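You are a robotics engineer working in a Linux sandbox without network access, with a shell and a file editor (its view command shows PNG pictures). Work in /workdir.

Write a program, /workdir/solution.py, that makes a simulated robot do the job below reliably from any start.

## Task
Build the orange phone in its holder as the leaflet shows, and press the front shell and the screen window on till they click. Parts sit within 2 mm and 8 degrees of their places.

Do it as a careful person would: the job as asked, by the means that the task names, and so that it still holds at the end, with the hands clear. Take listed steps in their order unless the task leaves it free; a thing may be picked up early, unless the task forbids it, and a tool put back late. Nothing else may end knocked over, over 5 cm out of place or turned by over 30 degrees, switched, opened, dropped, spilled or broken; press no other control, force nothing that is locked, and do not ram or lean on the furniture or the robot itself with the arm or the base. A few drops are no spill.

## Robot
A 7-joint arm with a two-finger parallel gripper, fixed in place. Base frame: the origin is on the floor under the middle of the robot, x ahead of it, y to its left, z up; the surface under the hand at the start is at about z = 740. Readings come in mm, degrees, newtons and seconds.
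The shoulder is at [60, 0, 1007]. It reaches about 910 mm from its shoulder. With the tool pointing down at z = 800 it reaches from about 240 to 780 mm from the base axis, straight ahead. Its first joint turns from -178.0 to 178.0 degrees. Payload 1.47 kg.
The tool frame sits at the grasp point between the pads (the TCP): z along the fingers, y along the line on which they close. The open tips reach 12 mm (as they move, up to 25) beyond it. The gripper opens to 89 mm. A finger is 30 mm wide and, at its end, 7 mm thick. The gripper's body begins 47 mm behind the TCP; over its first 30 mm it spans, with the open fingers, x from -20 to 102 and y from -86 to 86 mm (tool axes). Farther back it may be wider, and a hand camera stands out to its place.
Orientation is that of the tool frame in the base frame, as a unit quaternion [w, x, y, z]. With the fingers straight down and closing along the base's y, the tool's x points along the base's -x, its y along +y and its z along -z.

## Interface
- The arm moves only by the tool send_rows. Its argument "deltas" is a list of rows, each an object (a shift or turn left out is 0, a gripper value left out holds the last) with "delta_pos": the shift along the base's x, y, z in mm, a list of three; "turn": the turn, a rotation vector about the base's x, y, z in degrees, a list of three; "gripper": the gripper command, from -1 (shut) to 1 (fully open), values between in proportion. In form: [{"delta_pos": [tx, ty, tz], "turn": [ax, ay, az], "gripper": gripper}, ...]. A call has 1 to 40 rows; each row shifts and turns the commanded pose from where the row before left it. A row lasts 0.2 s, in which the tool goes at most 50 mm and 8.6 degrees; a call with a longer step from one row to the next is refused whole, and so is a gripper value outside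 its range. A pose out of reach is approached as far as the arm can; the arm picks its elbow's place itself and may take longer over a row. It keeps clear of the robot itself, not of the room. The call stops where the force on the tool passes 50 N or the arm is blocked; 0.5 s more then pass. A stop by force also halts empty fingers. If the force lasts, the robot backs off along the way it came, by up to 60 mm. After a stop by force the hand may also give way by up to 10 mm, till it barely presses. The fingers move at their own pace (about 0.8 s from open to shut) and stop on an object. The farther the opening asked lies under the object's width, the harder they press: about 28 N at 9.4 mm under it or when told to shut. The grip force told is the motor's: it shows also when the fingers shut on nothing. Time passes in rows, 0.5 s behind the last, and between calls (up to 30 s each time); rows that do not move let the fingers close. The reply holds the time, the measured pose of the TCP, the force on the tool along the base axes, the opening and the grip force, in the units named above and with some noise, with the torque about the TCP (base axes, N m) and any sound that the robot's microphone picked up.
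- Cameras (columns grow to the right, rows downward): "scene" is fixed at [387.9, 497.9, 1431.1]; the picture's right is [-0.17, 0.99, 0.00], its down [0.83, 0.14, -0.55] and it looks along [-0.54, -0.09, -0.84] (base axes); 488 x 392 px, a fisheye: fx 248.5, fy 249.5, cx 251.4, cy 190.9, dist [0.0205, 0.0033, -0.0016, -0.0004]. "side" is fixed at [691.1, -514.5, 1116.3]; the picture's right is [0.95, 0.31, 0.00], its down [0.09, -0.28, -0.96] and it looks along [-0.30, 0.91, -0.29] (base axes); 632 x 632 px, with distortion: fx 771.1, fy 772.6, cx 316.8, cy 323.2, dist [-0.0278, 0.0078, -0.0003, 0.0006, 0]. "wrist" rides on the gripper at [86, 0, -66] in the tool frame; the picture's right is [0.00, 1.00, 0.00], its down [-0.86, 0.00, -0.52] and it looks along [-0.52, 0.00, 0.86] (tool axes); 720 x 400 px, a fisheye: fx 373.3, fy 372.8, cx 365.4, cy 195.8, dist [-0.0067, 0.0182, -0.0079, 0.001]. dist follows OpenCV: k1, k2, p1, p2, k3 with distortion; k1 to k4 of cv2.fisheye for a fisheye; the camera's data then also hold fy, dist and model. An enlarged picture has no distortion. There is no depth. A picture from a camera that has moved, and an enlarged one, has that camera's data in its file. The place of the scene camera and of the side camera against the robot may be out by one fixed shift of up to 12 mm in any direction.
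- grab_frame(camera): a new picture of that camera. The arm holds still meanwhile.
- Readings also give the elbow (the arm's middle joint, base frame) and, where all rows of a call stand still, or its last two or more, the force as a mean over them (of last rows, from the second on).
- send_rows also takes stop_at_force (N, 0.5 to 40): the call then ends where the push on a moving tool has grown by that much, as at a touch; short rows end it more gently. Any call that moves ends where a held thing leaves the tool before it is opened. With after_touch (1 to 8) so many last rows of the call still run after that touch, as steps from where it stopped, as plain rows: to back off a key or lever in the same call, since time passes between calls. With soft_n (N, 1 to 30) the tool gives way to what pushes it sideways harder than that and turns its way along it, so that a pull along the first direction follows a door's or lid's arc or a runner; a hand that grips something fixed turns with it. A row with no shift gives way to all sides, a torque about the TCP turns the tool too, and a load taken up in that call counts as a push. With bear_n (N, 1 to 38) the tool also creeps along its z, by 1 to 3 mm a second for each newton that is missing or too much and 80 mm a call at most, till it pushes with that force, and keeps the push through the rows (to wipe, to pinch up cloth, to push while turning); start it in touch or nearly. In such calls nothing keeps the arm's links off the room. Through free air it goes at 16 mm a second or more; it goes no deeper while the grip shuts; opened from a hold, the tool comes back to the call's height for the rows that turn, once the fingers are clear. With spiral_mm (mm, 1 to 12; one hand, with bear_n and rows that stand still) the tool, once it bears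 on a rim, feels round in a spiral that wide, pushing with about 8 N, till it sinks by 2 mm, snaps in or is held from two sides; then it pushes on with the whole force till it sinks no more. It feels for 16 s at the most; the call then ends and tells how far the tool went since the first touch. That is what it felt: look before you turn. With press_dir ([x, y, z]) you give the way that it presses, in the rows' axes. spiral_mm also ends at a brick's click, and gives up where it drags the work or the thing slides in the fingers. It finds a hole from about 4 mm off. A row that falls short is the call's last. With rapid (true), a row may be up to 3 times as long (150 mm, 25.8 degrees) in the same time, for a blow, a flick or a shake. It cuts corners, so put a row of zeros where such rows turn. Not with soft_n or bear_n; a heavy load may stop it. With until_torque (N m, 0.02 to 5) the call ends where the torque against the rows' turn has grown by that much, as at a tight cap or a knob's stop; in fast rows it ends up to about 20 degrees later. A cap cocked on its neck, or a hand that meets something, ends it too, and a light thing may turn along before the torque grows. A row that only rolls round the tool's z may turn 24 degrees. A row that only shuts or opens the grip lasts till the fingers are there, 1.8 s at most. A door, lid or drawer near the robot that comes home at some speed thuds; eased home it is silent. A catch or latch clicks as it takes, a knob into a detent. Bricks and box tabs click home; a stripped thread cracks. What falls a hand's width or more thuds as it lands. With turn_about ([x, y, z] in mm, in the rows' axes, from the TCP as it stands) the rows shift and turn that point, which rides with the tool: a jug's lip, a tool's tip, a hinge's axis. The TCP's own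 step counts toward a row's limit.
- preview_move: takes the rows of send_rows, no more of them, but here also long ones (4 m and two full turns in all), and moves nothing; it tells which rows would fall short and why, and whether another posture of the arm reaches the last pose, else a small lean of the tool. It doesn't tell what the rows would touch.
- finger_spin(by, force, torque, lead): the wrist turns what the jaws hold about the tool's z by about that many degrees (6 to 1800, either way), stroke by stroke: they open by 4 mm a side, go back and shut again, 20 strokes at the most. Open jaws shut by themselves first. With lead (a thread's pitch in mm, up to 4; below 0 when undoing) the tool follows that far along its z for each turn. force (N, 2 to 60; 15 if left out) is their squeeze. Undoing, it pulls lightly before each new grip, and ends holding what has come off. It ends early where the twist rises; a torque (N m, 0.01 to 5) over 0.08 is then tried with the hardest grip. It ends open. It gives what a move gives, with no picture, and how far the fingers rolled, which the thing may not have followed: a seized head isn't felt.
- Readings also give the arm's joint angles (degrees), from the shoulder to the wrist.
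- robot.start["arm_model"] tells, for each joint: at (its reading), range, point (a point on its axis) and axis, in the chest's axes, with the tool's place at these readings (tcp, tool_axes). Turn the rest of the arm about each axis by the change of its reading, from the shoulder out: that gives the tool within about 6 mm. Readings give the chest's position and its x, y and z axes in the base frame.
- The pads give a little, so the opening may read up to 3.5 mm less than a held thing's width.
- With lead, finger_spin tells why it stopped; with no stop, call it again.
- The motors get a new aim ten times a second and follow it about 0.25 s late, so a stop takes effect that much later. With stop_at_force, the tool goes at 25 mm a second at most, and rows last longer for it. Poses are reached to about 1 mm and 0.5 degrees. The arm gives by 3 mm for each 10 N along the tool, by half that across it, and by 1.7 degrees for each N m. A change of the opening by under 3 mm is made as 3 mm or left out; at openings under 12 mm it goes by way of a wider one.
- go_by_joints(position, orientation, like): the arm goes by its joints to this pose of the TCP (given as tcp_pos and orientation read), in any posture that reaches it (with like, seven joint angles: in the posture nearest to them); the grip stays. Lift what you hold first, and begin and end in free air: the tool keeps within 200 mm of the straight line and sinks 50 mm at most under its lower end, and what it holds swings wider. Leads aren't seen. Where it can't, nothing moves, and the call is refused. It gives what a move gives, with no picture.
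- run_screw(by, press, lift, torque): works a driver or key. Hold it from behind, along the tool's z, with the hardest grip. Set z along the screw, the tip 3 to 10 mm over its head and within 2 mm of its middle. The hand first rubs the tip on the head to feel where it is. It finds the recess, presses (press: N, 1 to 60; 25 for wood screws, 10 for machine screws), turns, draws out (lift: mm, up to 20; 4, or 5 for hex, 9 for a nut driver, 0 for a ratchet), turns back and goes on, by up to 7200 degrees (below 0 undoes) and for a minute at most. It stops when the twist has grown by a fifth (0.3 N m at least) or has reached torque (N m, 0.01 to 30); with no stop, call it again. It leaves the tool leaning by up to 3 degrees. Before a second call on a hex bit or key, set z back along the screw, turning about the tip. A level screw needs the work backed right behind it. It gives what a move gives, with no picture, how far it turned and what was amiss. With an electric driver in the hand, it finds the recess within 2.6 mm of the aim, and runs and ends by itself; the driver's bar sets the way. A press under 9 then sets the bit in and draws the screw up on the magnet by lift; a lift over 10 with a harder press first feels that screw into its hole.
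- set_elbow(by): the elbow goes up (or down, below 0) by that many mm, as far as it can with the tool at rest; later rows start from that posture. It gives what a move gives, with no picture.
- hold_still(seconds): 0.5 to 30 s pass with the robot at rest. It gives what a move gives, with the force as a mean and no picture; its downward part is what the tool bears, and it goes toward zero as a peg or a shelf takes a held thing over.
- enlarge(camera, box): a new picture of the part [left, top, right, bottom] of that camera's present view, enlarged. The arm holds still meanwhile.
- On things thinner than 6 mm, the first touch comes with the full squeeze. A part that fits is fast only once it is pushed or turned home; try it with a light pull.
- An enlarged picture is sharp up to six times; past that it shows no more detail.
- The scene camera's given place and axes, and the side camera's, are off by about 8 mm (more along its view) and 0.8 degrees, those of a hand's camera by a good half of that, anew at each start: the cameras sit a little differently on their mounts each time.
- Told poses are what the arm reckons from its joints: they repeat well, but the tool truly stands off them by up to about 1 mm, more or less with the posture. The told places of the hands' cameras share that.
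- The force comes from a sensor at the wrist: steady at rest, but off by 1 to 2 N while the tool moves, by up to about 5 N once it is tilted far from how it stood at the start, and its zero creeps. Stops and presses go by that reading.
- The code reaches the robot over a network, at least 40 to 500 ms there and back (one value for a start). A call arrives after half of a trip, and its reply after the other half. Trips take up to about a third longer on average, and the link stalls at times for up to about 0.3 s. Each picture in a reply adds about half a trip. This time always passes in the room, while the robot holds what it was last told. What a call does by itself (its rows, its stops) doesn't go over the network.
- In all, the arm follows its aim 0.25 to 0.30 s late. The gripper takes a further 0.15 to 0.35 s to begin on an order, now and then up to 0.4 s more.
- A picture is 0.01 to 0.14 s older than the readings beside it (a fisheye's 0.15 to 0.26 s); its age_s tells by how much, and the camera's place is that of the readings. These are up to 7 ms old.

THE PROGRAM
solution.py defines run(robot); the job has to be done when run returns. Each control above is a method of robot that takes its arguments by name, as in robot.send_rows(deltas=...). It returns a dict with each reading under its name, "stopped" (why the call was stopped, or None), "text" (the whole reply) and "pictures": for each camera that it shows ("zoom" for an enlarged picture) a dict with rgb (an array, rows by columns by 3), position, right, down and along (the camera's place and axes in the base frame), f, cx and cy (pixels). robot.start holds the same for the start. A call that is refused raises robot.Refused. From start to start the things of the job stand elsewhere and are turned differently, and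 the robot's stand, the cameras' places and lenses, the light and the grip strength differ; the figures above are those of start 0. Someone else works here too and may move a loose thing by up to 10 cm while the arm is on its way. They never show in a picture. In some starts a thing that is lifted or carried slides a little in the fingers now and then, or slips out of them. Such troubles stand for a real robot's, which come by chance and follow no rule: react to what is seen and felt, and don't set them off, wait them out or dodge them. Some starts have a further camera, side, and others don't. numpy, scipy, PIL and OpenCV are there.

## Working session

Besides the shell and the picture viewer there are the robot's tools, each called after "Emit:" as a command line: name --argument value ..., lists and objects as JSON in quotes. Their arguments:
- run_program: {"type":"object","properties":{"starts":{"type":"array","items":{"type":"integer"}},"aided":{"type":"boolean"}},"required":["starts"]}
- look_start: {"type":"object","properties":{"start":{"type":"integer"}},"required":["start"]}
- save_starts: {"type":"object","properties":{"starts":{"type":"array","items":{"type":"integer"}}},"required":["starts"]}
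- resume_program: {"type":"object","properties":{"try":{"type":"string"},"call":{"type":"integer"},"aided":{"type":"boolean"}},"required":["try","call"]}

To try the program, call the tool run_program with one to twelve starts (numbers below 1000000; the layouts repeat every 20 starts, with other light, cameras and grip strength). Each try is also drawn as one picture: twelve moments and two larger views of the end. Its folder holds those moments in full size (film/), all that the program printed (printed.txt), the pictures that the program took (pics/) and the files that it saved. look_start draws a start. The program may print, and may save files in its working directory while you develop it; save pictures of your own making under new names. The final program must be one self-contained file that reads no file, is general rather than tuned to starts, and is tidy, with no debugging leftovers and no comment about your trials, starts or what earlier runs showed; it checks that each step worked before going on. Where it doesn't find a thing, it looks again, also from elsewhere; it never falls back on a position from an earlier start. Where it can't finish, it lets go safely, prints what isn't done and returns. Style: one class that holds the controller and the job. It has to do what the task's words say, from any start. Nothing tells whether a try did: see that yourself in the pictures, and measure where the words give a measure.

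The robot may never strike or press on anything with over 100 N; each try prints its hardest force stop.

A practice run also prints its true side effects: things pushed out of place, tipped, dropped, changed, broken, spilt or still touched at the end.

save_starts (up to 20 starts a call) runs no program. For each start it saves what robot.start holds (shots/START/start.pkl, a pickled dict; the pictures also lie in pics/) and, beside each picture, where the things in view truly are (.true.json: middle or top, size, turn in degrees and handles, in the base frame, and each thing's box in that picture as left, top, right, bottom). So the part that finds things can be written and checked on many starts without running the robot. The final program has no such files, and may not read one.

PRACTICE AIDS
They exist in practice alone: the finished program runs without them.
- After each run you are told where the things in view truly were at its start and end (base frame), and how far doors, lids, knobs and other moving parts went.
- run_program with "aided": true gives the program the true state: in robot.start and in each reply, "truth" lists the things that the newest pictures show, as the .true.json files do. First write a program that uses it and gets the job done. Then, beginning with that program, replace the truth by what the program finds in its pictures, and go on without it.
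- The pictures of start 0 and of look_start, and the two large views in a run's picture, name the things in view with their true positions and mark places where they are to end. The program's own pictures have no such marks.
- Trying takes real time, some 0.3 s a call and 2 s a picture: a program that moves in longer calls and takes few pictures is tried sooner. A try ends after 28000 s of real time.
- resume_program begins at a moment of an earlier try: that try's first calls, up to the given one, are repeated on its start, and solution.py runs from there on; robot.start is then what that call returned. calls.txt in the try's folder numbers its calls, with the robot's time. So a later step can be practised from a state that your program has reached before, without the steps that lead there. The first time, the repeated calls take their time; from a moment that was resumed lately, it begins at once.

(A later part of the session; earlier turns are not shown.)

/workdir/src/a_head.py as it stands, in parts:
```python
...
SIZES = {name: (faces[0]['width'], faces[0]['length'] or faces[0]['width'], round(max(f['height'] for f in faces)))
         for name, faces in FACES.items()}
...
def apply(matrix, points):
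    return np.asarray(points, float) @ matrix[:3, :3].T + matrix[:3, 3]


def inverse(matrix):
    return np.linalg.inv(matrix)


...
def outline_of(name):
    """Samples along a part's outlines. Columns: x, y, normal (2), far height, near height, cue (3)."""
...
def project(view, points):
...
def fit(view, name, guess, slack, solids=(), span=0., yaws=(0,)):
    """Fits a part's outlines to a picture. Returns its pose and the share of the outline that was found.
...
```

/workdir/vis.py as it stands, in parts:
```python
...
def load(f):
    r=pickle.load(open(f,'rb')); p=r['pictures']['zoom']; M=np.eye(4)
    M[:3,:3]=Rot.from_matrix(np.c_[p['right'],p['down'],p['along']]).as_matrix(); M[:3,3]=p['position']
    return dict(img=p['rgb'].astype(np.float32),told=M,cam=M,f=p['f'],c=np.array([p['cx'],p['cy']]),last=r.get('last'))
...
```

```bash
cd /workdir; cat src/c_job.py; cat src/z_dev.py; cat src/mk.sh; cat src/z_obl.py; cat lg.sh vf.py fl.py
```

```text
    def locate(self, name):
        """Where a loose part lies, by the overview pictures."""
        yaw = yaw_of(self.poses['holder'])
        height = MAT_TOP if name in ('housing', 'shell') else POST_TOP
        turns = range(0, 360, 6) if name in ('housing', 'shell') else (-5, 0, 5)
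        found = [(*item, view) for view in self.overviews for item in spot(view, name, [yaw + t for t in turns], height)]
        found = [item for item in found if all(np.linalg.norm(item[1][:2, 3] - place) > radius for place, radius in self.emptied)]
        checked = []
        for likeness, guess, view in sorted(found, key=lambda item: -item[0])[:12]:
            where, share = _fit(view, name, guess, (3, 3, .01, .01, .01, 4), span=1.5, yaws=(-3, 0, 3))
            checked.append((likeness + share / 2, where))
        return max(checked, key=lambda item: item[0])[1]

    def seat(self, name):
        base, place, _ = STEPS[name]
        return self.poses[base] @ pose(place)

    def assembly(self, without=None):
        return [(self.poses[name], blocks_of(name)) for name in ['holder'] + self.fitted if name != without]

    def grip(self, name, where):
        """The tool's pose against the part, and the part's width between the fingers."""
        yaw, leans, low = GRIPS[name]
        width, top = SIZES[name][yaw != 0], FACES[name][0]['height']
        for lean in leans:
            # The middle of the patch that the pads press on should lie at the middle of the part.
            back = min(15, (top - low) / np.tan(np.radians(lean)) / 2.6) if lean else 0
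            back = back if FACES[name][0]['length'] else 1.2
            grip = self.tip_at(apply(pose(turn=(0, 0, yaw)), (0, -back, low)), yaw, lean, width - 1)
            if all(self.posture(place @ grip) is not None for place in (where, self.seat(name))):
                return grip, width
        return None, width

    def lower(self, goal, tolerance=.3):
        """Comes down slowly to a pose, again if the arm lands too high or too low."""
        aim = goal
        for _ in range(4):
            self.move((shifted(aim, (0, 0, 2)), 4), (aim, .5), settle=1)
            miss = self.tool()[2, 3] - goal[2, 3]
            if abs(miss) < tolerance:
                break
            aim = shifted(aim, (0, 0, -.6 * miss))

    def pick(self, name):
        where = self.locate(name)
        grip, width = self.grip(name, where)
        small = min(SIZES[name][:2]) < 30
        self.travel(shifted(where @ grip, (0, 0, 22)), opening=max(width + 8, 30))
        view = self.photo(self.corners(name, where))
        slack = (5, 5, .01, .01, .01, 8) if small else (5, 5, 3, 1, 1, 5)
        where, found = fit(view, name, where, slack, self.fingers(view), 5, (-4, -2, 0, 2, 4))
        where = level(where)
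        if not FACES[name][0]['length']:
            where = pose(where[:3, 3], (0, 0, yaw_of(self.poses['holder'])))
        if small:
            height = SIZES[name][2]
            lean = np.degrees(np.arcsin(grip[2, 0]))
            self.move((where @ self.tip_at((0, 0, height + 2.5), GRIPS[name][0], lean, -2), 8), opening=0, settle=3)
            self.touch(6)
            top = apply(self.tool(), [(x, 0, finger_reach(-2)) for x in (-15, 15)])[:, 2].min()
            where[2, 3] = top - height
            where, found = fit(view, name, where, (5, 5, .01, .01, .01, 8 * bool(FACES[name][0]['length']) + .01),
                               self.fingers(view), 1.5)
            self.move((shifted(where @ grip, (0, 0, 7)), 4))
        self.move(opening=max(width + 7, 15))
        self.lower(where @ grip)
        self.move(opening=max(0, width - 10))
        self.held = inverse(self.tool()) @ where
        self.emptied.append((where[:2, 3], max(10, min(SIZES[name][:2]) / 2 + 5)))
        self.move((shifted(self.aim, (0, 0, 3)), 1.5), (shifted(self.aim, (0, 0, CARRY_HEIGHT - where[2, 3])), 8), settle=2)
        view = self.photo(self.corners(name, self.tool() @ self.held))
        return self.see_held(name, view, 2.5)

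    def see_held(self, name, view, span):
        small = min(SIZES[name][:2]) < 30
        round_part = not FACES[name][0]['length']
        slack = (3, 3, .01, .01, .01, .01 if round_part else 1) if small else (3, 3, .3, 1, 1, 1)
        where, found = fit(view, name, view['tool'] @ self.held, slack, self.fingers(view), span)
        self.held = inverse(view['tool']) @ where
        return found

    def see_base(self, name, view):
        base = STEPS[name][0]
        solids = self.fingers(view) + self.assembly(without=base)
        if self.held is not None:
            solids.append((view['tool'] @ self.held, blocks_of(name)))
        where, found = fit(view, base, self.poses[base], (2, 2, 1, .05, .05, 1), solids, 1.5)
        self.poses[base] = where
        return found

    def insert(self, name):
        base, place, entry = STEPS[name]
        depth = entry - place[2]

        def above(height):
            return shifted(self.seat(name), (0, 0, height)) @ inverse(self.held)

        def look():
            view = self.photo(self.corners(name, self.tool() @ self.held), 22)
            self.see_held(name, view, 1.5)
            self.see_base(name, view)

        self.move((above(max(depth + 4, CARRY_HEIGHT - self.seat(name)[2, 3])), 25), (above(depth + 4), 6), settle=2)
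        look()
        bias = np.zeros(3)
        for attempt in range(10):
            self.move((shifted(above(depth + 3), bias), 3), (shifted(above(depth + 1.2), bias), .5), settle=1)
            self.touch(depth + 3)
            miss = (self.tool() @ self.held)[:3, 3] - self.seat(name)[:3, 3]
            if miss[2] < max(depth - .8, 0) if depth < 4 else miss[2] < 2.2:
                return True
            look()
            miss = (self.tool() @ self.held)[:3, 3] - self.seat(name)[:3, 3]
            if name == 'window' and abs(miss[:2]).max() < .25:
                return True
            bias[:2] -= .5 * miss[:2]
            self.move((shifted(self.aim, (0, 0, 2.5)), 2.5))
        return False

    def release(self, name):
        width = SIZES[name][GRIPS[name][0] != 0]
        self.move(opening=max(width + 4, 13))
        self.held = None
        self.move((shifted(self.aim, (0, 0, 4)), 2), (shifted(self.aim, (0, 0, 24)), 10), settle=2)
        view = self.photo(self.corners(name, self.seat(name)), 22)
        self.poses[name] = self.seat(name)
        self.fitted.append(name)
        self.see_base(name, view)
        small = min(SIZES[name][:2]) < 30
        slack = (3, 3, .01, .01, .01, 5 * bool(FACES[name][0]['length']) + .01) if small else (3, 3, 2, 2, 2, 2)
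        self.poses[name], found = fit(view, name, self.seat(name), slack, self.fingers(view) + [
            (where, blocks) for where, blocks in self.assembly(without=name)], 2)
        return found

    def press(self, name):
        opening, y, height = (45, 0, 11.05) if name == 'shell' else (26, 0, 1)
        self.travel(self.poses[name] @ self.tip_at((0, y, height + 4), 0, 0, opening), opening=opening)
        self.sounds = ''
        self.touch(8)
        for force in (10, 10, 10, 10):
            self.move((shifted(self.aim, (0, 0, -10)), .7), stop_at_force=force)
            if 'click' in self.sounds:
                break
        self.move((shifted(self.tool(), (0, 0, 25)), 10))

    def build(self):
        self.find_holder()
        self.calibrate()
        self.survey([(-165, -110), (-165, 20), (165, 20), (165, -110)])
        self.finish()

    def finish(self):
        for name in STEPS:
            if name not in self.fitted:
                self.pick(name)
                self.insert(name)
                self.release(name)
                if name in ('shell', 'window'):
                    self.press(name)


import pickle,os,sys,time
np.set_printoptions(precision=2,suppress=True,linewidth=200)
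_fit=fit; _n=[0]; _B=[None]
def rel(M):
    b=_B[0]; H=b.poses.get('holder'); D=M if H is None else inverse(H)@M
    return '%s %s'%(D[:3,3],turn_of(D))
def fit(view,name,guess,slack,solids=(),span=0.,yaws=(0,)):
    M,f=_fit(view,name,guess,slack,solids,span,yaws); _n[0]+=1; D=inverse(guess)@M
    print('   fit#%d %s f=%.2f d=%s %s at %s'%(_n[0],name,f,D[:3,3],turn_of(D),rel(M)))
    if 'id' not in view:
        view['id']=_n[0]; np.save('img%04d.npy'%_n[0],view['image'].astype(np.uint8))
    pickle.dump(dict(view={k:v for k,v in view.items() if k!='image'},name=name,guess=guess,slack=slack,solids=solids,span=span,yaws=yaws,M=M,f=f),open('fit%04d.pkl'%_n[0],'wb'))
    return M,f
class Spy:
    def __init__(s,r): s.r=r; s.Refused=r.Refused; s.start=r.start; s.n=0
    def __getattr__(s,k):
        def f(**kw):
            try: r=getattr(s.r,k)(**kw)
            except s.r.Refused as e: print('   REFUSED',k,e); raise
            s.n+=1
            if 'tcp_pos' in r:
                known={'stopped','text','clock','tcp_pos','orientation','contact_force','torque','opening','grip_force','joint angles','elbow','pictures','chest position','chest axes','truth'}
                ex={a:b for a,b in r.items() if a not in known and not a.startswith('mean')}
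                print('      %d %s t=%.1f p=%s F=%s o=%s j=%s %s %s'%(s.n,k[:4],r['clock'],r['tcp_pos'],r['contact_force'],r['opening'],np.round(r['joint angles']).astype(int).tolist() if k!='send_rows' or len(kw['deltas'])>8 and 'stop_at_force' not in kw else '',r['stopped'] or '',ex or ''))
            if r.get('truth') and _B[0].fitted and k=='enlarge' and os.environ.get('TR'): print(r['truth'])
            return r
        return f
def wrap(b,k):
    o=getattr(b,k)
    def f(*a,**kw):
        if k in('pick','press','insert','release'): print('%s %s'%(k.upper(),a[0]))
        if k=='pick': save(b,a[0])
        r=o(*a,**kw)
        if k=='touch':
            extra=''
            if b.held is not None and b.cur in STEPS:
                D=inverse(b.seat(b.cur))@b.tool()@b.held; extra='part-seat %s %s'%(D[:3,3],turn_of(D))
            print('   touch',r,extra)
        elif k=='release': D=inverse(b.seat(a[0]))@b.poses[a[0]]; print('=> %s off %s %s f=%.2f t=%.0f'%(a[0],D[:3,3],turn_of(D),r,b.reply['clock']))
        elif k=='grip': b.cur=a[0]; print('   lean',None if r[0] is None else round(np.degrees(np.arcsin(r[0][2,0]))))
        elif k in('calibrate',): X=inverse(b.mount)@b.hand_eye; print('CAL',r,X[:3,3],turn_of(X),b.poses['holder'][:3,3])
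        elif k in('insert','find_holder'): print('  ',k,r)
        return r
    setattr(b,k,f)
def save(b,name):
    d={k:v for k,v in b.__dict__.items() if k!='robot' and not callable(v) and k not in('overviews','reply')}
    if not os.path.exists('overviews.pkl'): pickle.dump(([{**v,'image':v['image'].astype(np.uint8)} for v in b.overviews],b.robot.start['arm_model']),open('overviews.pkl','wb'))
    pickle.dump(d,open('state_%d.pkl'%b.robot.n,'wb')); print('   state',b.robot.n)
def run(robot):
    spy=Spy(robot)
    if RESUME:
        d=pickle.load(open('/workdir/runs/%s/state_%d.pkl'%RESUME,'rb')); ov,am=pickle.load(open('/workdir/runs/%s/overviews.pkl'%RESUME[0],'rb'))
        spy.start={**robot.start,'arm_model':am,'pictures':{'wrist':d['lens']},'chest position':[0,0,1007]}; spy.n=RESUME[1]
    b=_B[0]=PhoneBuilder(spy); b.cur=None
    if RESUME: b.__dict__.update(d); b.overviews=[{**v,'image':v['image'].astype(np.float32)} for v in ov]
    for k in('pick','press','insert','release','touch','grip','calibrate','find_holder'): wrap(b,k)
    b.finish() if RESUME else b.build()
#!/bin/bash
cd /workdir/src; { cat a_head.py b_core.py c_job.py z_dev.py; echo "RESUME=${1:-None}"; echo "$2"; } > ../solution.py; python -m py_compile ../solution.py

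import pickle
np.set_printoptions(precision=2,suppress=True,linewidth=170)
_fit=fit
def run(robot):
    d=pickle.load(open('/workdir/runs/014_start17/state_30.pkl','rb')); ov,am=pickle.load(open('/workdir/runs/014_start17/overviews.pkl','rb'))
    class R:
        start={**robot.start,'arm_model':am,'pictures':{'wrist':d['lens']},'chest position':[0,0,1007]}; Refused=robot.Refused
        def __getattr__(s,k): return getattr(robot,k)
    b=PhoneBuilder(R()); b.__dict__.update(d); b.overviews=[{**v,'image':v['image'].astype(np.float32)} for v in ov]
    out={}
    for n in ('ringer','left diode','mouthpiece','earpiece','camera','call keys','window','screen'):
        w=b.locate(n)
        for lean in (35,-15) if n not in('ringer',) else (30,0):
            yaw=-90 if n!='ringer' else 0
            b.travel(w@b.tip_at((0,0,22),yaw,lean,60),opening=60)
            v=b.photo(b.corners(n,w),3); v['image']=v['image'].astype(np.uint8); out[n,lean]=(v,w)
    pickle.dump(out,open('obl.pkl','wb'))
#!/bin/bash
# lg.sh run  -> compact log
sed -E "s/\{\"joints allow a turn about the tool's z of\": \[[^]]*\](, )?/{/; s/'stopped in row [0-9]+': \"[^\"]*\"//; s/: the force on the tool changed by as much as was asked; the commanded pose now lies on the row's line, as far along as the tool got//; s/'stops so far': '[^']*'(, )?//; s/\{\}//; s/ j= / /; s/stopped in row/STOP/; s/^ +//" runs/$1/printed.txt
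# vf.py run fitnumbers... [-c cols] [-s size] [-z margin] [-n]
import sys,pickle,os
exec(open('/workdir/src/a_head.py').read())
a=sys.argv[1:]; o=dict(c=4,s=480,z=14,n=0)
for k in list(o):
    if '-'+k in a: i=a.index('-'+k); o[k]=int(a[i+1]); del a[i:i+2]
tiles=[]; run=None
for x in a:
    if not x.split(',')[0].isdigit(): run=x; continue
    ns=[int(t) for t in x.split(',')]; ds=[pickle.load(open('/workdir/runs/%s/fit%04d.pkl'%(run,n),'rb')) for n in ns]
    d=ds[0]; v=d['view']; im=np.load('/workdir/runs/%s/img%04d.npy'%(run,v['id'])); v['image']=im
    w,l,h=SIZES[d['name']]; P=project(v,apply(d['M'],[(x*(w/2+o['z']),y*(l/2+o['z']),z) for x in(-1,1) for y in(-1,1) for z in(0,h)])).clip(0,im.shape[0])
    half=np.ptp(P,axis=0).max()/2; mid=(P.min(0)+P.max(0))/2; k=o['s']/(2*half)
    A=np.array([[k,0,-(mid[0]-half)*k],[0,k,-(mid[1]-half)*k]]); t=cv2.warpAffine(np.ascontiguousarray(im[:,:,::-1]),A,(o['s'],o['s']),flags=cv2.INTER_CUBIC)
    t=(255*(t/255.)**.75).astype(np.uint8)
    for d,col in zip(ds,[(0,255,0),(255,0,255),(0,255,255)]):
        if o['n']: break
        ol=outline_of(d['name']); eye=v['camera'][:3,3]; near=((apply(inverse(d['M']),eye)[:2]-ol[:,:2])*ol[:,2:4]).sum(1)>0
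        pl=apply(d['M'],np.c_[ol[:,:2],np.where(near,ol[:,5],ol[:,4])]); hid=hidden(pl,eye,d['solids'])
        for p,hh in zip(project(v,pl)@A[:,:2].T+A[:,2],hid): cv2.circle(t,tuple((p*4).astype(int).tolist()),4,(0,0,255) if hh else col,-1,shift=2)
    cv2.putText(t,'%s #%s %s %.2f'%(run.split('start')[1],x,ds[0]['name'],ds[0]['f']),(4,16),0,.5,(0,255,255),1); tiles.append(t)
while len(tiles)%o['c']: tiles.append(tiles[0]*0)
cv2.imwrite('/workdir/v/a.png',np.vstack([np.hstack(tiles[i:i+o['c']]) for i in range(0,len(tiles),o['c'])]))
# list the fit numbers following a marker: fl.py run marker part  -> prints last fit numbers
import sys,re
run,kind=sys.argv[1:3]; L=open('runs/%s/printed.txt'%run).read().split('\n'); out=[]; cur=None; want=False
for i,l in enumerate(L):
    m=re.match(r'(PICK|INSERT|RELEASE|PRESS) (.*)',l)
    if m: want=m[1]==kind; cur=m[2]
    m=re.match(r'\s+fit#(\d+) (.*?) f=',l)
    if m and want and m[2]==cur and (len(sys.argv)<4 or cur in sys.argv[3:]): out.append(m[1]); want=False
print(run,*out)
```

View /workdir/start0/pics/000_side.png

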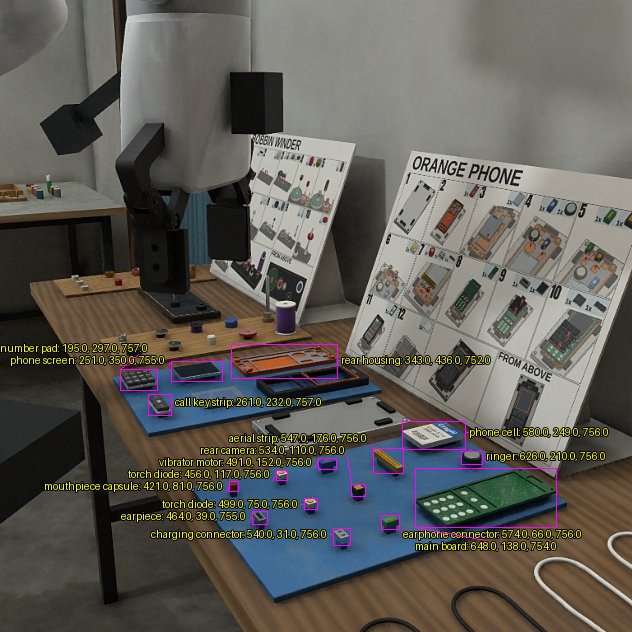

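```bash
cd /workdir; ls runs/014_start17 | grep state; cd src; sed -i 's/state_30/state_35/' z_obl.py; cat a_head.py b_core.py c_job.py z_obl.py > ../solution.py; python -m py_compile ../solution.py; cd ..; ./lg.sh 014_start17 | head -150
```

```text
state_100.pkl
state_158.pkl
state_178.pkl
state_203.pkl
state_262.pkl
state_290.pkl
state_348.pkl
state_35.pkl
state_373.pkl
state_389.pkl
state_444.pkl
state_466.pkl
state_485.pkl
state_52.pkl
state_540.pkl
state_602.pkl
state_66.pkl
state_83.pkl
1 send t=1.3 p=[386.3, 358.1, 1099.1] F=[0.4, 0.2, -0.5] o=88.8  
fit#1 holder f=0.98 d=[ 1.09  0.54 -0.78] [-0.02 -0.22 -0.37] at [532.49 190.35 749.22] [ -0.1   -0.2  -45.37]
find_holder True
2 go_b t=11.6 p=[507.6, 167.2, 982.6] F=[-0.6, 0.3, -0.5] o=88.8 j=[113, 42, -111, 127, 60, 66, -67]  
3 send t=13.9 p=[510.6, 169.6, 843.5] F=[-0.3, 0.5, -0.2] o=88.8  
fit#2 holder f=1.00 d=[-4.35  4.07 -1.76] [0.01 0.36 0.2 ] at [-4.35  4.07 -1.76] [0.01 0.36 0.2 ]
5 send t=17.4 p=[538.3, 166.4, 842.0] F=[-0.6, 0.5, -0.2] o=88.8 j=[67, 39, -67, 113, 64, 74, -134]  
fit#3 holder f=1.00 d=[-0.34 -1.42 -0.  ] [ 0.13 -0.46 -0.02] at [-0.34 -1.42 -0.  ] [ 0.13 -0.46 -0.02]
7 send t=20.8 p=[489.8, 154.4, 826.2] F=[-0.8, 0.4, -0.6] o=88.8 j=[98, 21, -82, 148, 116, 39, -127]  
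fit#4 holder f=1.00 d=[0.08 1.05 0.41] [-0.18  0.14  0.09] at [0.08 1.05 0.41] [-0.18  0.14  0.09]
9 send t=22.1 p=[489.3, 154.6, 854.8] F=[-0.4, 0.5, -1.0] o=88.8  
10 go_b t=23.4 p=[489.5, 154.1, 855.2] F=[-0.8, 0.5, -0.6] o=88.8 j=[109, 40, -96, 150, 113, 55, -113]  
11 send t=26.7 p=[514.0, 202.2, 844.1] F=[0.0, -0.1, -0.6] o=88.8 j=[109, 58, -85, 130, 67, 46, 0]  
fit#5 holder f=1.00 d=[ 0.16  0.33 -0.17] [ 0.26  0.39 -0.03] at [ 0.16  0.33 -0.17] [ 0.26  0.39 -0.03]
13 send t=30.1 p=[534.0, 198.7, 846.7] F=[-0.2, 0.3, -0.3] o=88.8 j=[88, 42, -75, 118, 53, 57, -58]  
fit#6 holder f=1.00 d=[ 0.3   0.37 -0.16] [ 0.23 -0.17  0.01] at [ 0.3   0.37 -0.16] [ 0.23 -0.17  0.01]
15 send t=33.5 p=[511.5, 172.6, 778.9] F=[-0.1, 0.2, -0.3] o=0.0  
16 send t=36.7 p=[511.5, 172.8, 774.4] F=[0.0, 0.3, 0.2] o=0.0 STOP 13 
touch True 
fit#7 holder f=1.00 d=[ 0.32 -0.25 -0.24] [-0.05 -0.03 -0.03] at [ 0.32 -0.25 -0.24] [-0.05 -0.03 -0.03]
18 send t=38.0 p=[511.6, 173.1, 801.7] F=[0.0, 0.0, -0.2] o=0.0  
19 send t=40.5 p=[513.4, 175.0, 781.4] F=[-0.4, 0.2, -0.4] o=0.0 j=[83, 33, -62, 135, 90, 34, -94]  
20 send t=42.8 p=[514.4, 175.6, 778.2] F=[-0.1, 0.3, -0.4] o=0.0 STOP 9 
touch True 
fit#8 holder f=1.00 d=[-0.   -0.1   0.04] [ 0.07 -0.1   0.01] at [-0.   -0.1   0.04] [ 0.07 -0.1   0.01]
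CAL True [ 1.11  0.9  -1.49] [-0.02  0.34  0.06] [533.46 194.06 749.76]
22 send t=44.1 p=[514.1, 175.8, 802.0] F=[0.1, 0.9, -0.3] o=0.0  
23 send t=48.5 p=[329.9, 230.7, 942.3] F=[-0.3, 0.3, -0.4] o=88.3 j=[43, -37, -4, 161, 0, 34, -5]  
25 send t=49.5 p=[329.9, 230.8, 942.2] F=[-0.2, 0.4, -0.6] o=88.3  
REFUSED go_by_joints it found no way there; nothing moved
26 send t=51.7 p=[401.0, 301.1, 937.5] F=[-0.2, 0.4, -0.5] o=88.3  
28 send t=52.8 p=[401.1, 301.1, 937.6] F=[-0.4, 0.4, -0.6] o=88.3  
REFUSED go_by_joints it found no way there; nothing moved
29 go_b t=56.2 p=[402.3, 300.9, 938.3] F=[-0.4, 0.2, -0.5] o=88.3 j=[161, 31, -118, 146, 63, 30, -50]  
30 send t=59.5 p=[634.3, 67.4, 938.0] F=[-0.5, 0.5, -0.7] o=88.3 j=[137, -14, -133, 119, 22, 30, -60]  
32 send t=60.5 p=[634.4, 67.3, 938.0] F=[-0.6, 0.5, -0.6] o=88.3  
33 go_b t=62.9 p=[634.3, 66.7, 937.2] F=[-0.5, 0.3, -0.4] o=88.3 j=[69, 37, -81, 114, 75, 61, -90]  
34 send t=65.1 p=[542.1, -24.7, 938.3] F=[-0.6, 0.4, -0.7] o=88.3  
PICK housing
state 35
lean 10
36 send t=79.8 p=[425.0, 383.1, 793.4] F=[-0.2, 0.3, -0.4] o=65.7 j=[114, 61, -77, 118, 76, 59, -44]  
fit#9 housing f=0.93 d=[-0.21 -0.4  -0.7 ] [ 0.   -0.04  0.03] at [-211.1    54.95   -4.47] [ 0.   -0.04  0.  ]
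38 send t=81.1 p=[425.0, 383.0, 793.5] F=[-0.3, 0.2, -0.5] o=65.7  
39 send t=84.0 p=[424.1, 383.1, 771.1] F=[-0.1, 0.1, 0.0] o=65.7 j=[113, 62, -74, 118, 78, 57, -46]  
40 send t=85.8 p=[424.0, 383.2, 770.0] F=[-0.1, 0.2, -0.3] o=65.7  
41 send t=87.7 p=[424.1, 382.9, 771.3] F=[-0.4, 0.3, -0.1] o=65.7  
42 send t=89.6 p=[424.3, 382.9, 770.2] F=[-0.3, 0.0, -0.2] o=65.7  
43 send t=90.8 p=[424.3, 382.9, 770.3] F=[0.1, 0.3, 0.2] o=58.0  
44 send t=93.1 p=[424.0, 383.4, 798.0] F=[0.2, 0.3, -0.3] o=58.0  
fit#10 housing f=0.89 d=[ 0.18 -0.07  0.16] [-0.22 -0.18  0.06] at [-211.66   55.32   22.89] [-0.07 -0.08 -0.01]
INSERT housing
46 send t=96.8 p=[533.9, 194.2, 781.9] F=[-0.1, 0.2, -0.3] o=58.0 j=[89, 59, -76, 121, 79, 60, -73]  
fit#11 housing f=0.91 d=[-0.01 -0.   -0.03] [-0.   -0.04 -0.01] at [-0.24  0.31  6.85] [ 0.25 -0.08 -0.01]
fit#12 holder f=1.00 d=[-0.07  0.11 -0.28] [-0.   -0.01 -0.01] at [-0.07  0.11 -0.28] [-0.   -0.01 -0.01]
48 send t=98.9 p=[533.7, 194.5, 779.9] F=[-0.1, 0.3, -0.4] o=58.0  
49 send t=101.7 p=[533.8, 194.4, 774.8] F=[-0.2, 0.4, 0.1] o=58.0 STOP 11 
touch True part-seat [ 0.04 -0.27  0.43] [ 0.04 -0.2   0.06]
insert True
RELEASE housing
50 send t=103.3 p=[533.8, 194.4, 774.8] F=[-0.3, 0.4, -0.1] o=62.0  
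51 send t=105.2 p=[533.7, 194.5, 798.9] F=[-0.2, 0.4, -0.4] o=62.0  
fit#13 holder f=0.97 d=[ 0.11 -0.09  0.33] [-0.01 -0.01  0.02] at [ 0.11 -0.09  0.33] [-0.01 -0.01  0.02]
fit#14 housing f=0.98 d=[-0.19  0.17 -0.61] [-0.04 -0.06 -0.05] at [-0.19  0.17 -0.61] [-0.04 -0.06 -0.05]
=> housing off [-0.19  0.17 -0.61] [-0.04 -0.06 -0.05] f=0.98 t=105
PICK cell
state 52
lean 20
53 send t=108.4 p=[682.9, 171.0, 806.2] F=[-0.5, 0.3, -0.2] o=46.1  
fit#15 cell f=0.90 d=[-0.38  0.19 -1.11] [0.58 0.02 0.08] at [120.95  87.25   2.06] [ 0.6   0.03 -2.1 ]
55 send t=109.7 p=[682.9, 171.1, 806.2] F=[-0.6, 0.4, -0.3] o=46.1  
56 send t=112.6 p=[682.9, 172.3, 783.5] F=[-0.2, 0.4, -0.4] o=46.1 j=[62, 65, -67, 96, 86, 60, -76]  
57 send t=114.1 p=[682.9, 172.3, 783.6] F=[-0.2, 0.4, -0.3] o=37.9  
58 send t=116.1 p=[683.0, 172.0, 804.1] F=[-0.6, 0.2, -0.7] o=37.9  
fit#16 cell f=0.81 d=[-0.35 -0.21  0.31] [ 0.09 -0.08  0.04] at [120.75  87.23  22.53] [ 0.33  0.03 -2.08]
INSERT cell
60 send t=119.4 p=[526.0, 187.0, 788.3] F=[-0.1, 0.4, -0.6] o=37.9 j=[92, 52, -76, 130, 90, 53, -84]  
fit#17 cell f=0.92 d=[0.02 0.06 0.21] [ 0.29  0.09 -0.03] at [ -0.62 -13.28   7.  ] [ 0.66  0.05 -0.17]
fit#18 housing f=0.89 d=[-0.08  0.22  0.08] [ 0.   -0.   -0.02] at [-0.27  0.39 -0.54] [-0.04 -0.07 -0.07]
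62 send t=121.5 p=[526.0, 187.4, 785.1] F=[-0.3, 0.2, -0.8] o=37.9  
63 send t=123.8 p=[526.0, 187.0, 782.7] F=[-0.1, 0.4, 0.1] o=37.9 STOP 9 
touch True part-seat [-0.1  -0.46  0.24] [ 0.02  0.28 -0.04]
insert True
RELEASE cell
64 send t=125.1 p=[526.1, 186.9, 783.0] F=[-0.3, 0.3, -0.2] o=42.0  
65 send t=127.0 p=[525.9, 187.3, 806.8] F=[-0.2, 0.4, -0.8] o=42.0  
fit#19 housing f=0.93 d=[ 0.09 -0.17 -0.2 ] [-0.    0.    0.03] at [-0.17  0.22 -0.73] [-0.04 -0.06 -0.05]
fit#20 cell f=0.86 d=[-0.34 -0.03 -0.24] [ 0.35  0.27 -0.1 ] at [ -0.53 -13.81   1.04] [ 0.31  0.2  -0.15]
=> cell off [-0.34 -0.03 -0.24] [ 0.35  0.27 -0.1 ] f=0.86 t=127
PICK motor
state 66
lean 25
67 send t=131.8 p=[588.4, 78.6, 807.6] F=[-0.3, 0.4, -0.6] o=30.0  
fit#21 motor f=0.90 d=[ 0.03  0.   -0.  ] [ 0.   -0.    0.86] at [120.64 -44.39   3.14] [ 0.01  0.01 -2.05]
69 send t=134.1 p=[589.3, 79.0, 789.3] F=[-0.2, 0.1, -0.5] o=0.0  
70 send t=136.9 p=[589.3, 79.3, 787.1] F=[-0.1, 0.4, 0.3] o=0.0 STOP 11 
touch True 
fit#22 motor f=0.00 d=[0. 0. 0.] [0. 0. 0.] at [120.64 -44.39   3.02] [ 0.01  0.01 -2.05]
71 send t=138.0 p=[588.4, 78.8, 792.3] F=[-0.2, 0.2, -0.6] o=0.0  
72 send t=139.2 p=[588.4, 78.7, 792.3] F=[-0.2, 0.3, -0.5] o=14.8  
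73 send t=141.3 p=[588.4, 78.0, 785.6] F=[-0.3, 0.2, -0.3] o=14.8  
74 send t=142.6 p=[588.4, 78.0, 785.6] F=[-0.1, 0.3, -0.4] o=8.0  
75 send t=144.6 p=[588.4, 78.3, 805.4] F=[-0.2, 0.6, -0.6] o=8.0  
fit#23 motor f=0.97 d=[ 0.4  -0.87 -0.  ] [-0.   -0.   -0.25] at [120.76 -44.57  22.64] [ 0.36  0.07 -2.29]
INSERT motor
77 send t=147.7 p=[565.4, 203.2, 789.7] F=[-0.2, 0.3, -0.8] o=8.0 j=[85, 52, -71, 124, 94, 51, -87]  
fit#24 motor f=0.85 d=[ 0.    0.01 -0.  ] [-0.    0.    0.09] at [15.96 27.37  6.97] [0.26 0.07 0.05]
fit#25 housing f=0.98 d=[-0.12 -0.    0.28] [-0.    0.   -0.01] at [-0.29  0.22 -0.45] [-0.04 -0.06 -0.06]
79 send t=149.8 p=[565.5, 203.5, 787.7] F=[-0.4, 0.4, -0.3] o=8.0  
80 send t=152.6 p=[565.6, 203.5, 784.4] F=[-0.2, 0.5, 0.1] o=8.0 STOP 10 
touch True part-seat [ 0.26 -0.21  0.32] [0.01 0.1  0.11]
insert True
RELEASE motor
81 send t=153.9 p=[565.1, 204.2, 784.4] F=[-1.1, 1.8, 0.2] o=12.7  
82 send t=155.7 p=[565.3, 203.8, 808.1] F=[-0.3, 0.2, -0.4] o=12.7  
fit#26 housing f=0.91 d=[ 0.44 -0.02 -0.28] [-0.   -0.    0.06] at [ 0.14  0.2  -0.73] [-0.04 -0.07  0.01]
fit#27 motor f=0.90 d=[0.34 0.04 0.  ] [-0.   -0.    0.06] at [16.48 27.24  1.26] [-0.04 -0.07  0.07]
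=> motor off [0.34 0.04 0.  ] [-0.   -0.    0.06] f=0.90 t=156
PICK ringer
state 83
lean 25
84 send t=160.8 p=[725.2, 129.5, 806.9] F=[-0.3, 0.4, -0.5] o=30.0 j=[51, 64, -65, 89, 88, 64, -87]  
fit#28 ringer f=0.74 d=[-0.19  0.72 -0.  ] [ 0.   -0.    0.02] at [181.05  89.9    3.16] [0.02 0.01 5.02]
86 send t=163.0 p=[726.8, 131.7, 789.7] F=[-0.1, 0.4, -0.4] o=0.0  
87 send t=165.7 p=[726.6, 131.5, 787.3] F=[-0.2, 0.4, 0.5] o=0.0 STOP 10 
touch True 
fit#29 ringer f=0.00 d=[0. 0. 0.] [ 0.  0. -0.] at [181.05  89.9    3.24] [0.01 0.01 0.  ]
88 send t=166.8 p=[725.9, 130.3, 791.8] F=[0.0, 0.4, -0.5] o=0.0  
89 send t=168.2 p=[725.9, 130.3, 791.8] F=[0.0, 0.3, -0.6] o=26.7  
90 send t=170.3 p=[725.6, 130.3, 785.1] F=[-0.2, 0.3, -0.3] o=26.7  
91 send t=171.6 p=[726.5, 129.8, 787.5] F=[0.2, 0.3, 2.5] o=9.9  
92 send t=173.6 p=[725.6, 130.8, 804.9] F=[-0.4, 0.4, -0.5] o=9.9  
fit#30 ringer f=0.20 d=[2.25 2.12 0.  ] [-0.  0. -0.] at [181.83  92.69  20.37] [0.17 0.23 0.12]
INSERT ringer
94 send t=177.3 p=[542.8, 223.1, 791.2] F=[-0.2, 0.4, -0.5] o=9.9 j=[91, 49, -70, 127, 94, 46, -85]  
fit#31 ringer f=0.29 d=[ 0.6   1.41 -0.  ] [-0.  0. -0.] at [-11.77  29.31   6.46] [0.35 0.1  0.09]
fit#32 housing f=1.00 d=[ 0.14 -0.14  0.  ] [-0.   -0.   -0.01] at [ 0.29  0.06 -0.73] [-0.04 -0.07 -0.01]
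96 send t=179.4 p=[541.9, 222.7, 788.2] F=[-0.3, 0.3, -0.6] o=9.9  
97 send t=182.1 p=[541.6, 222.6, 783.0] F=[-0.2, 0.3, -0.3] o=9.9  
touch False part-seat [-0.54 -0.38 -2.46] [0.08 0.07 0.05]
insert True
RELEASE ringer
98 send t=183.5 p=[542.6, 220.9, 783.0] F=[1.8, -1.2, -1.0] o=23.9  
99 send t=185.4 p=[541.7, 222.1, 807.1] F=[-0.1, 0.3, -0.4] o=23.9  
fit#33 housing f=1.00 d=[-1.02 -0.58  0.32] [ 0.   -0.    0.05] at [-0.73 -0.52 -0.41] [-0.04 -0.07  0.04]
fit#34 ringer f=0.46 d=[-0.01  0.65  0.  ] [ 0.  0. -0.] at [-12.76  28.12   1.55] [-0.04 -0.07  0.04]
=> ringer off [-0.01  0.65  0.  ] [ 0.  0. -0.] f=0.46 t=185
PICK earphone connector
state 100
lean 30
```

Emit:
resume_program --try "014_start17" --call 35

```text
start 17: the program ran to its end; ended at 149 s after 49 calls; force stops 0; side effects: none; picture: runs/015_start17/film.png
truly, at the start (base frame, mm): rear housing middle [424.0, 383.0, 752.0], turned -45.0 degrees; phone cell middle [681.0, 169.0, 756.0], turned -47.0 degrees; ringer middle [724.0, 128.0, 756.0], turned -47.0 degrees; vibrator motor middle [587.0, 77.0, 756.0], turned -47.0 degrees; rear camera middle [628.0, 33.0, 756.0], turned -47.0 degrees; torch diode middle [550.0, 43.0, 756.0], turned -47.0 degrees; torch diode middle [591.0, -1.0, 756.0], turned -47.0 degrees; earphone connector middle [666.0, -14.0, 756.0], turned -47.0 degrees; aerial strip middle [644.0, 97.0, 756.0], turned -47.0 degrees; charging connector middle [630.0, -47.0, 756.0], turned -47.0 degrees; mouthpiece capsule middle [514.0, 8.0, 756.0], turned -47.0 degrees; main board middle [743.0, 55.0, 754.0], turned -47.0 degrees; phone screen middle [334.0, 293.0, 755.0], turned -45.0 degrees; earpiece middle [554.0, -35.0, 755.0], turned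 -47.0 degrees; call key strip middle [347.0, 176.0, 757.0], turned -45.0 degrees; number pad middle [280.0, 239.0, 757.0], turned -45.0 degrees
truly, at the end (base frame, mm): rear housing middle [424.0, 383.0, 752.0], turned -45.0 degrees; phone cell middle [681.0, 169.0, 756.0], turned -47.0 degrees; ringer middle [724.0, 128.0, 756.0], turned -47.0 degrees; vibrator motor middle [587.0, 77.0, 756.0], turned -47.0 degrees; rear camera middle [628.0, 33.0, 756.0], turned -47.0 degrees; torch diode middle [550.0, 43.0, 756.0], turned -47.0 degrees; torch diode middle [591.0, -1.0, 756.0], turned -47.0 degrees; earphone connector middle [666.0, -14.0, 756.0], turned -47.0 degrees; aerial strip middle [644.0, 97.0, 756.0], turned -47.0 degrees; charging connector middle [630.0, -47.0, 756.0], turned -47.0 degrees; mouthpiece capsule middle [514.0, 8.0, 756.0], turned -47.0 degrees; main board middle [743.0, 55.0, 754.0], turned -47.0 degrees; phone screen middle [334.0, 293.0, 755.0], turned -45.0 degrees; earpiece middle [554.0, -35.0, 755.0], turned -47.0 degrees; call key strip middle [347.0, 176.0, 757.0], turned -45.0 degrees; number pad middle [280.0, 239.0, 757.0], turned -45.0 degrees
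```

```bash
cd /workdir; cat > obl.py <<'E'
import pickle,sys
exec(open('/workdir/src/a_head.py').read())
out=pickle.load(open('runs/015_start17/obl.pkl','rb')); tiles=[]
S=400
for (n,lean),(v,w) in out.items():
    if len(sys.argv)>2 and n not in sys.argv[2:]: continue
    if len(sys.argv)>2: S=600
    im=v['image']; W,L,h=SIZES[n]; P=project(v,apply(w,[(x*(W/2+3),y*(L/2+3),z) for x in(-1,1) for y in(-1,1) for z in(-2,h)]))
    half=np.ptp(P,axis=0).max()/2; mid=(P.min(0)+P.max(0))/2; k=S/(2*half)
    A=np.array([[k,0,-(mid[0]-half)*k],[0,k,-(mid[1]-half)*k]]); t=cv2.warpAffine(np.ascontiguousarray(im[:,:,::-1]),A,(S,S),flags=cv2.INTER_CUBIC)
    t=(255*(t/255.)**.65).astype(np.uint8)
    if sys.argv[1]=='1':
        v={**v,'image':im.astype(np.float32)}
        M,f=fit(v,n,w,(3,3,.01,.01,.01,3),span=3)
        ol=outline_of(n); eye=v['camera'][:3,3]; near=((apply(inverse(M),eye)[:2]-ol[:,:2])*ol[:,2:4]).sum(1)>0
        pl=apply(M,np.c_[ol[:,:2],np.where(near,ol[:,5],ol[:,4])])
        for p in project(v,pl)@A[:,:2].T+A[:,2]: cv2.circle(t,tuple((p*4).astype(int).tolist()),4,(0,255,0),-1,shift=2)
        print(n,lean,round(f,2),np.round(M[:3,3],2))
    cv2.putText(t,'%s %d'%(n,lean),(4,16),0,.5,(0,255,255),1); tiles.append(t)
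c=4 if S==400 else 2
cv2.imwrite('v/a.png',np.vstack([np.hstack(tiles[i:i+c]) for i in range(0,len(tiles),c)]))
E
python obl.py 0
```

```text
(no output)
```

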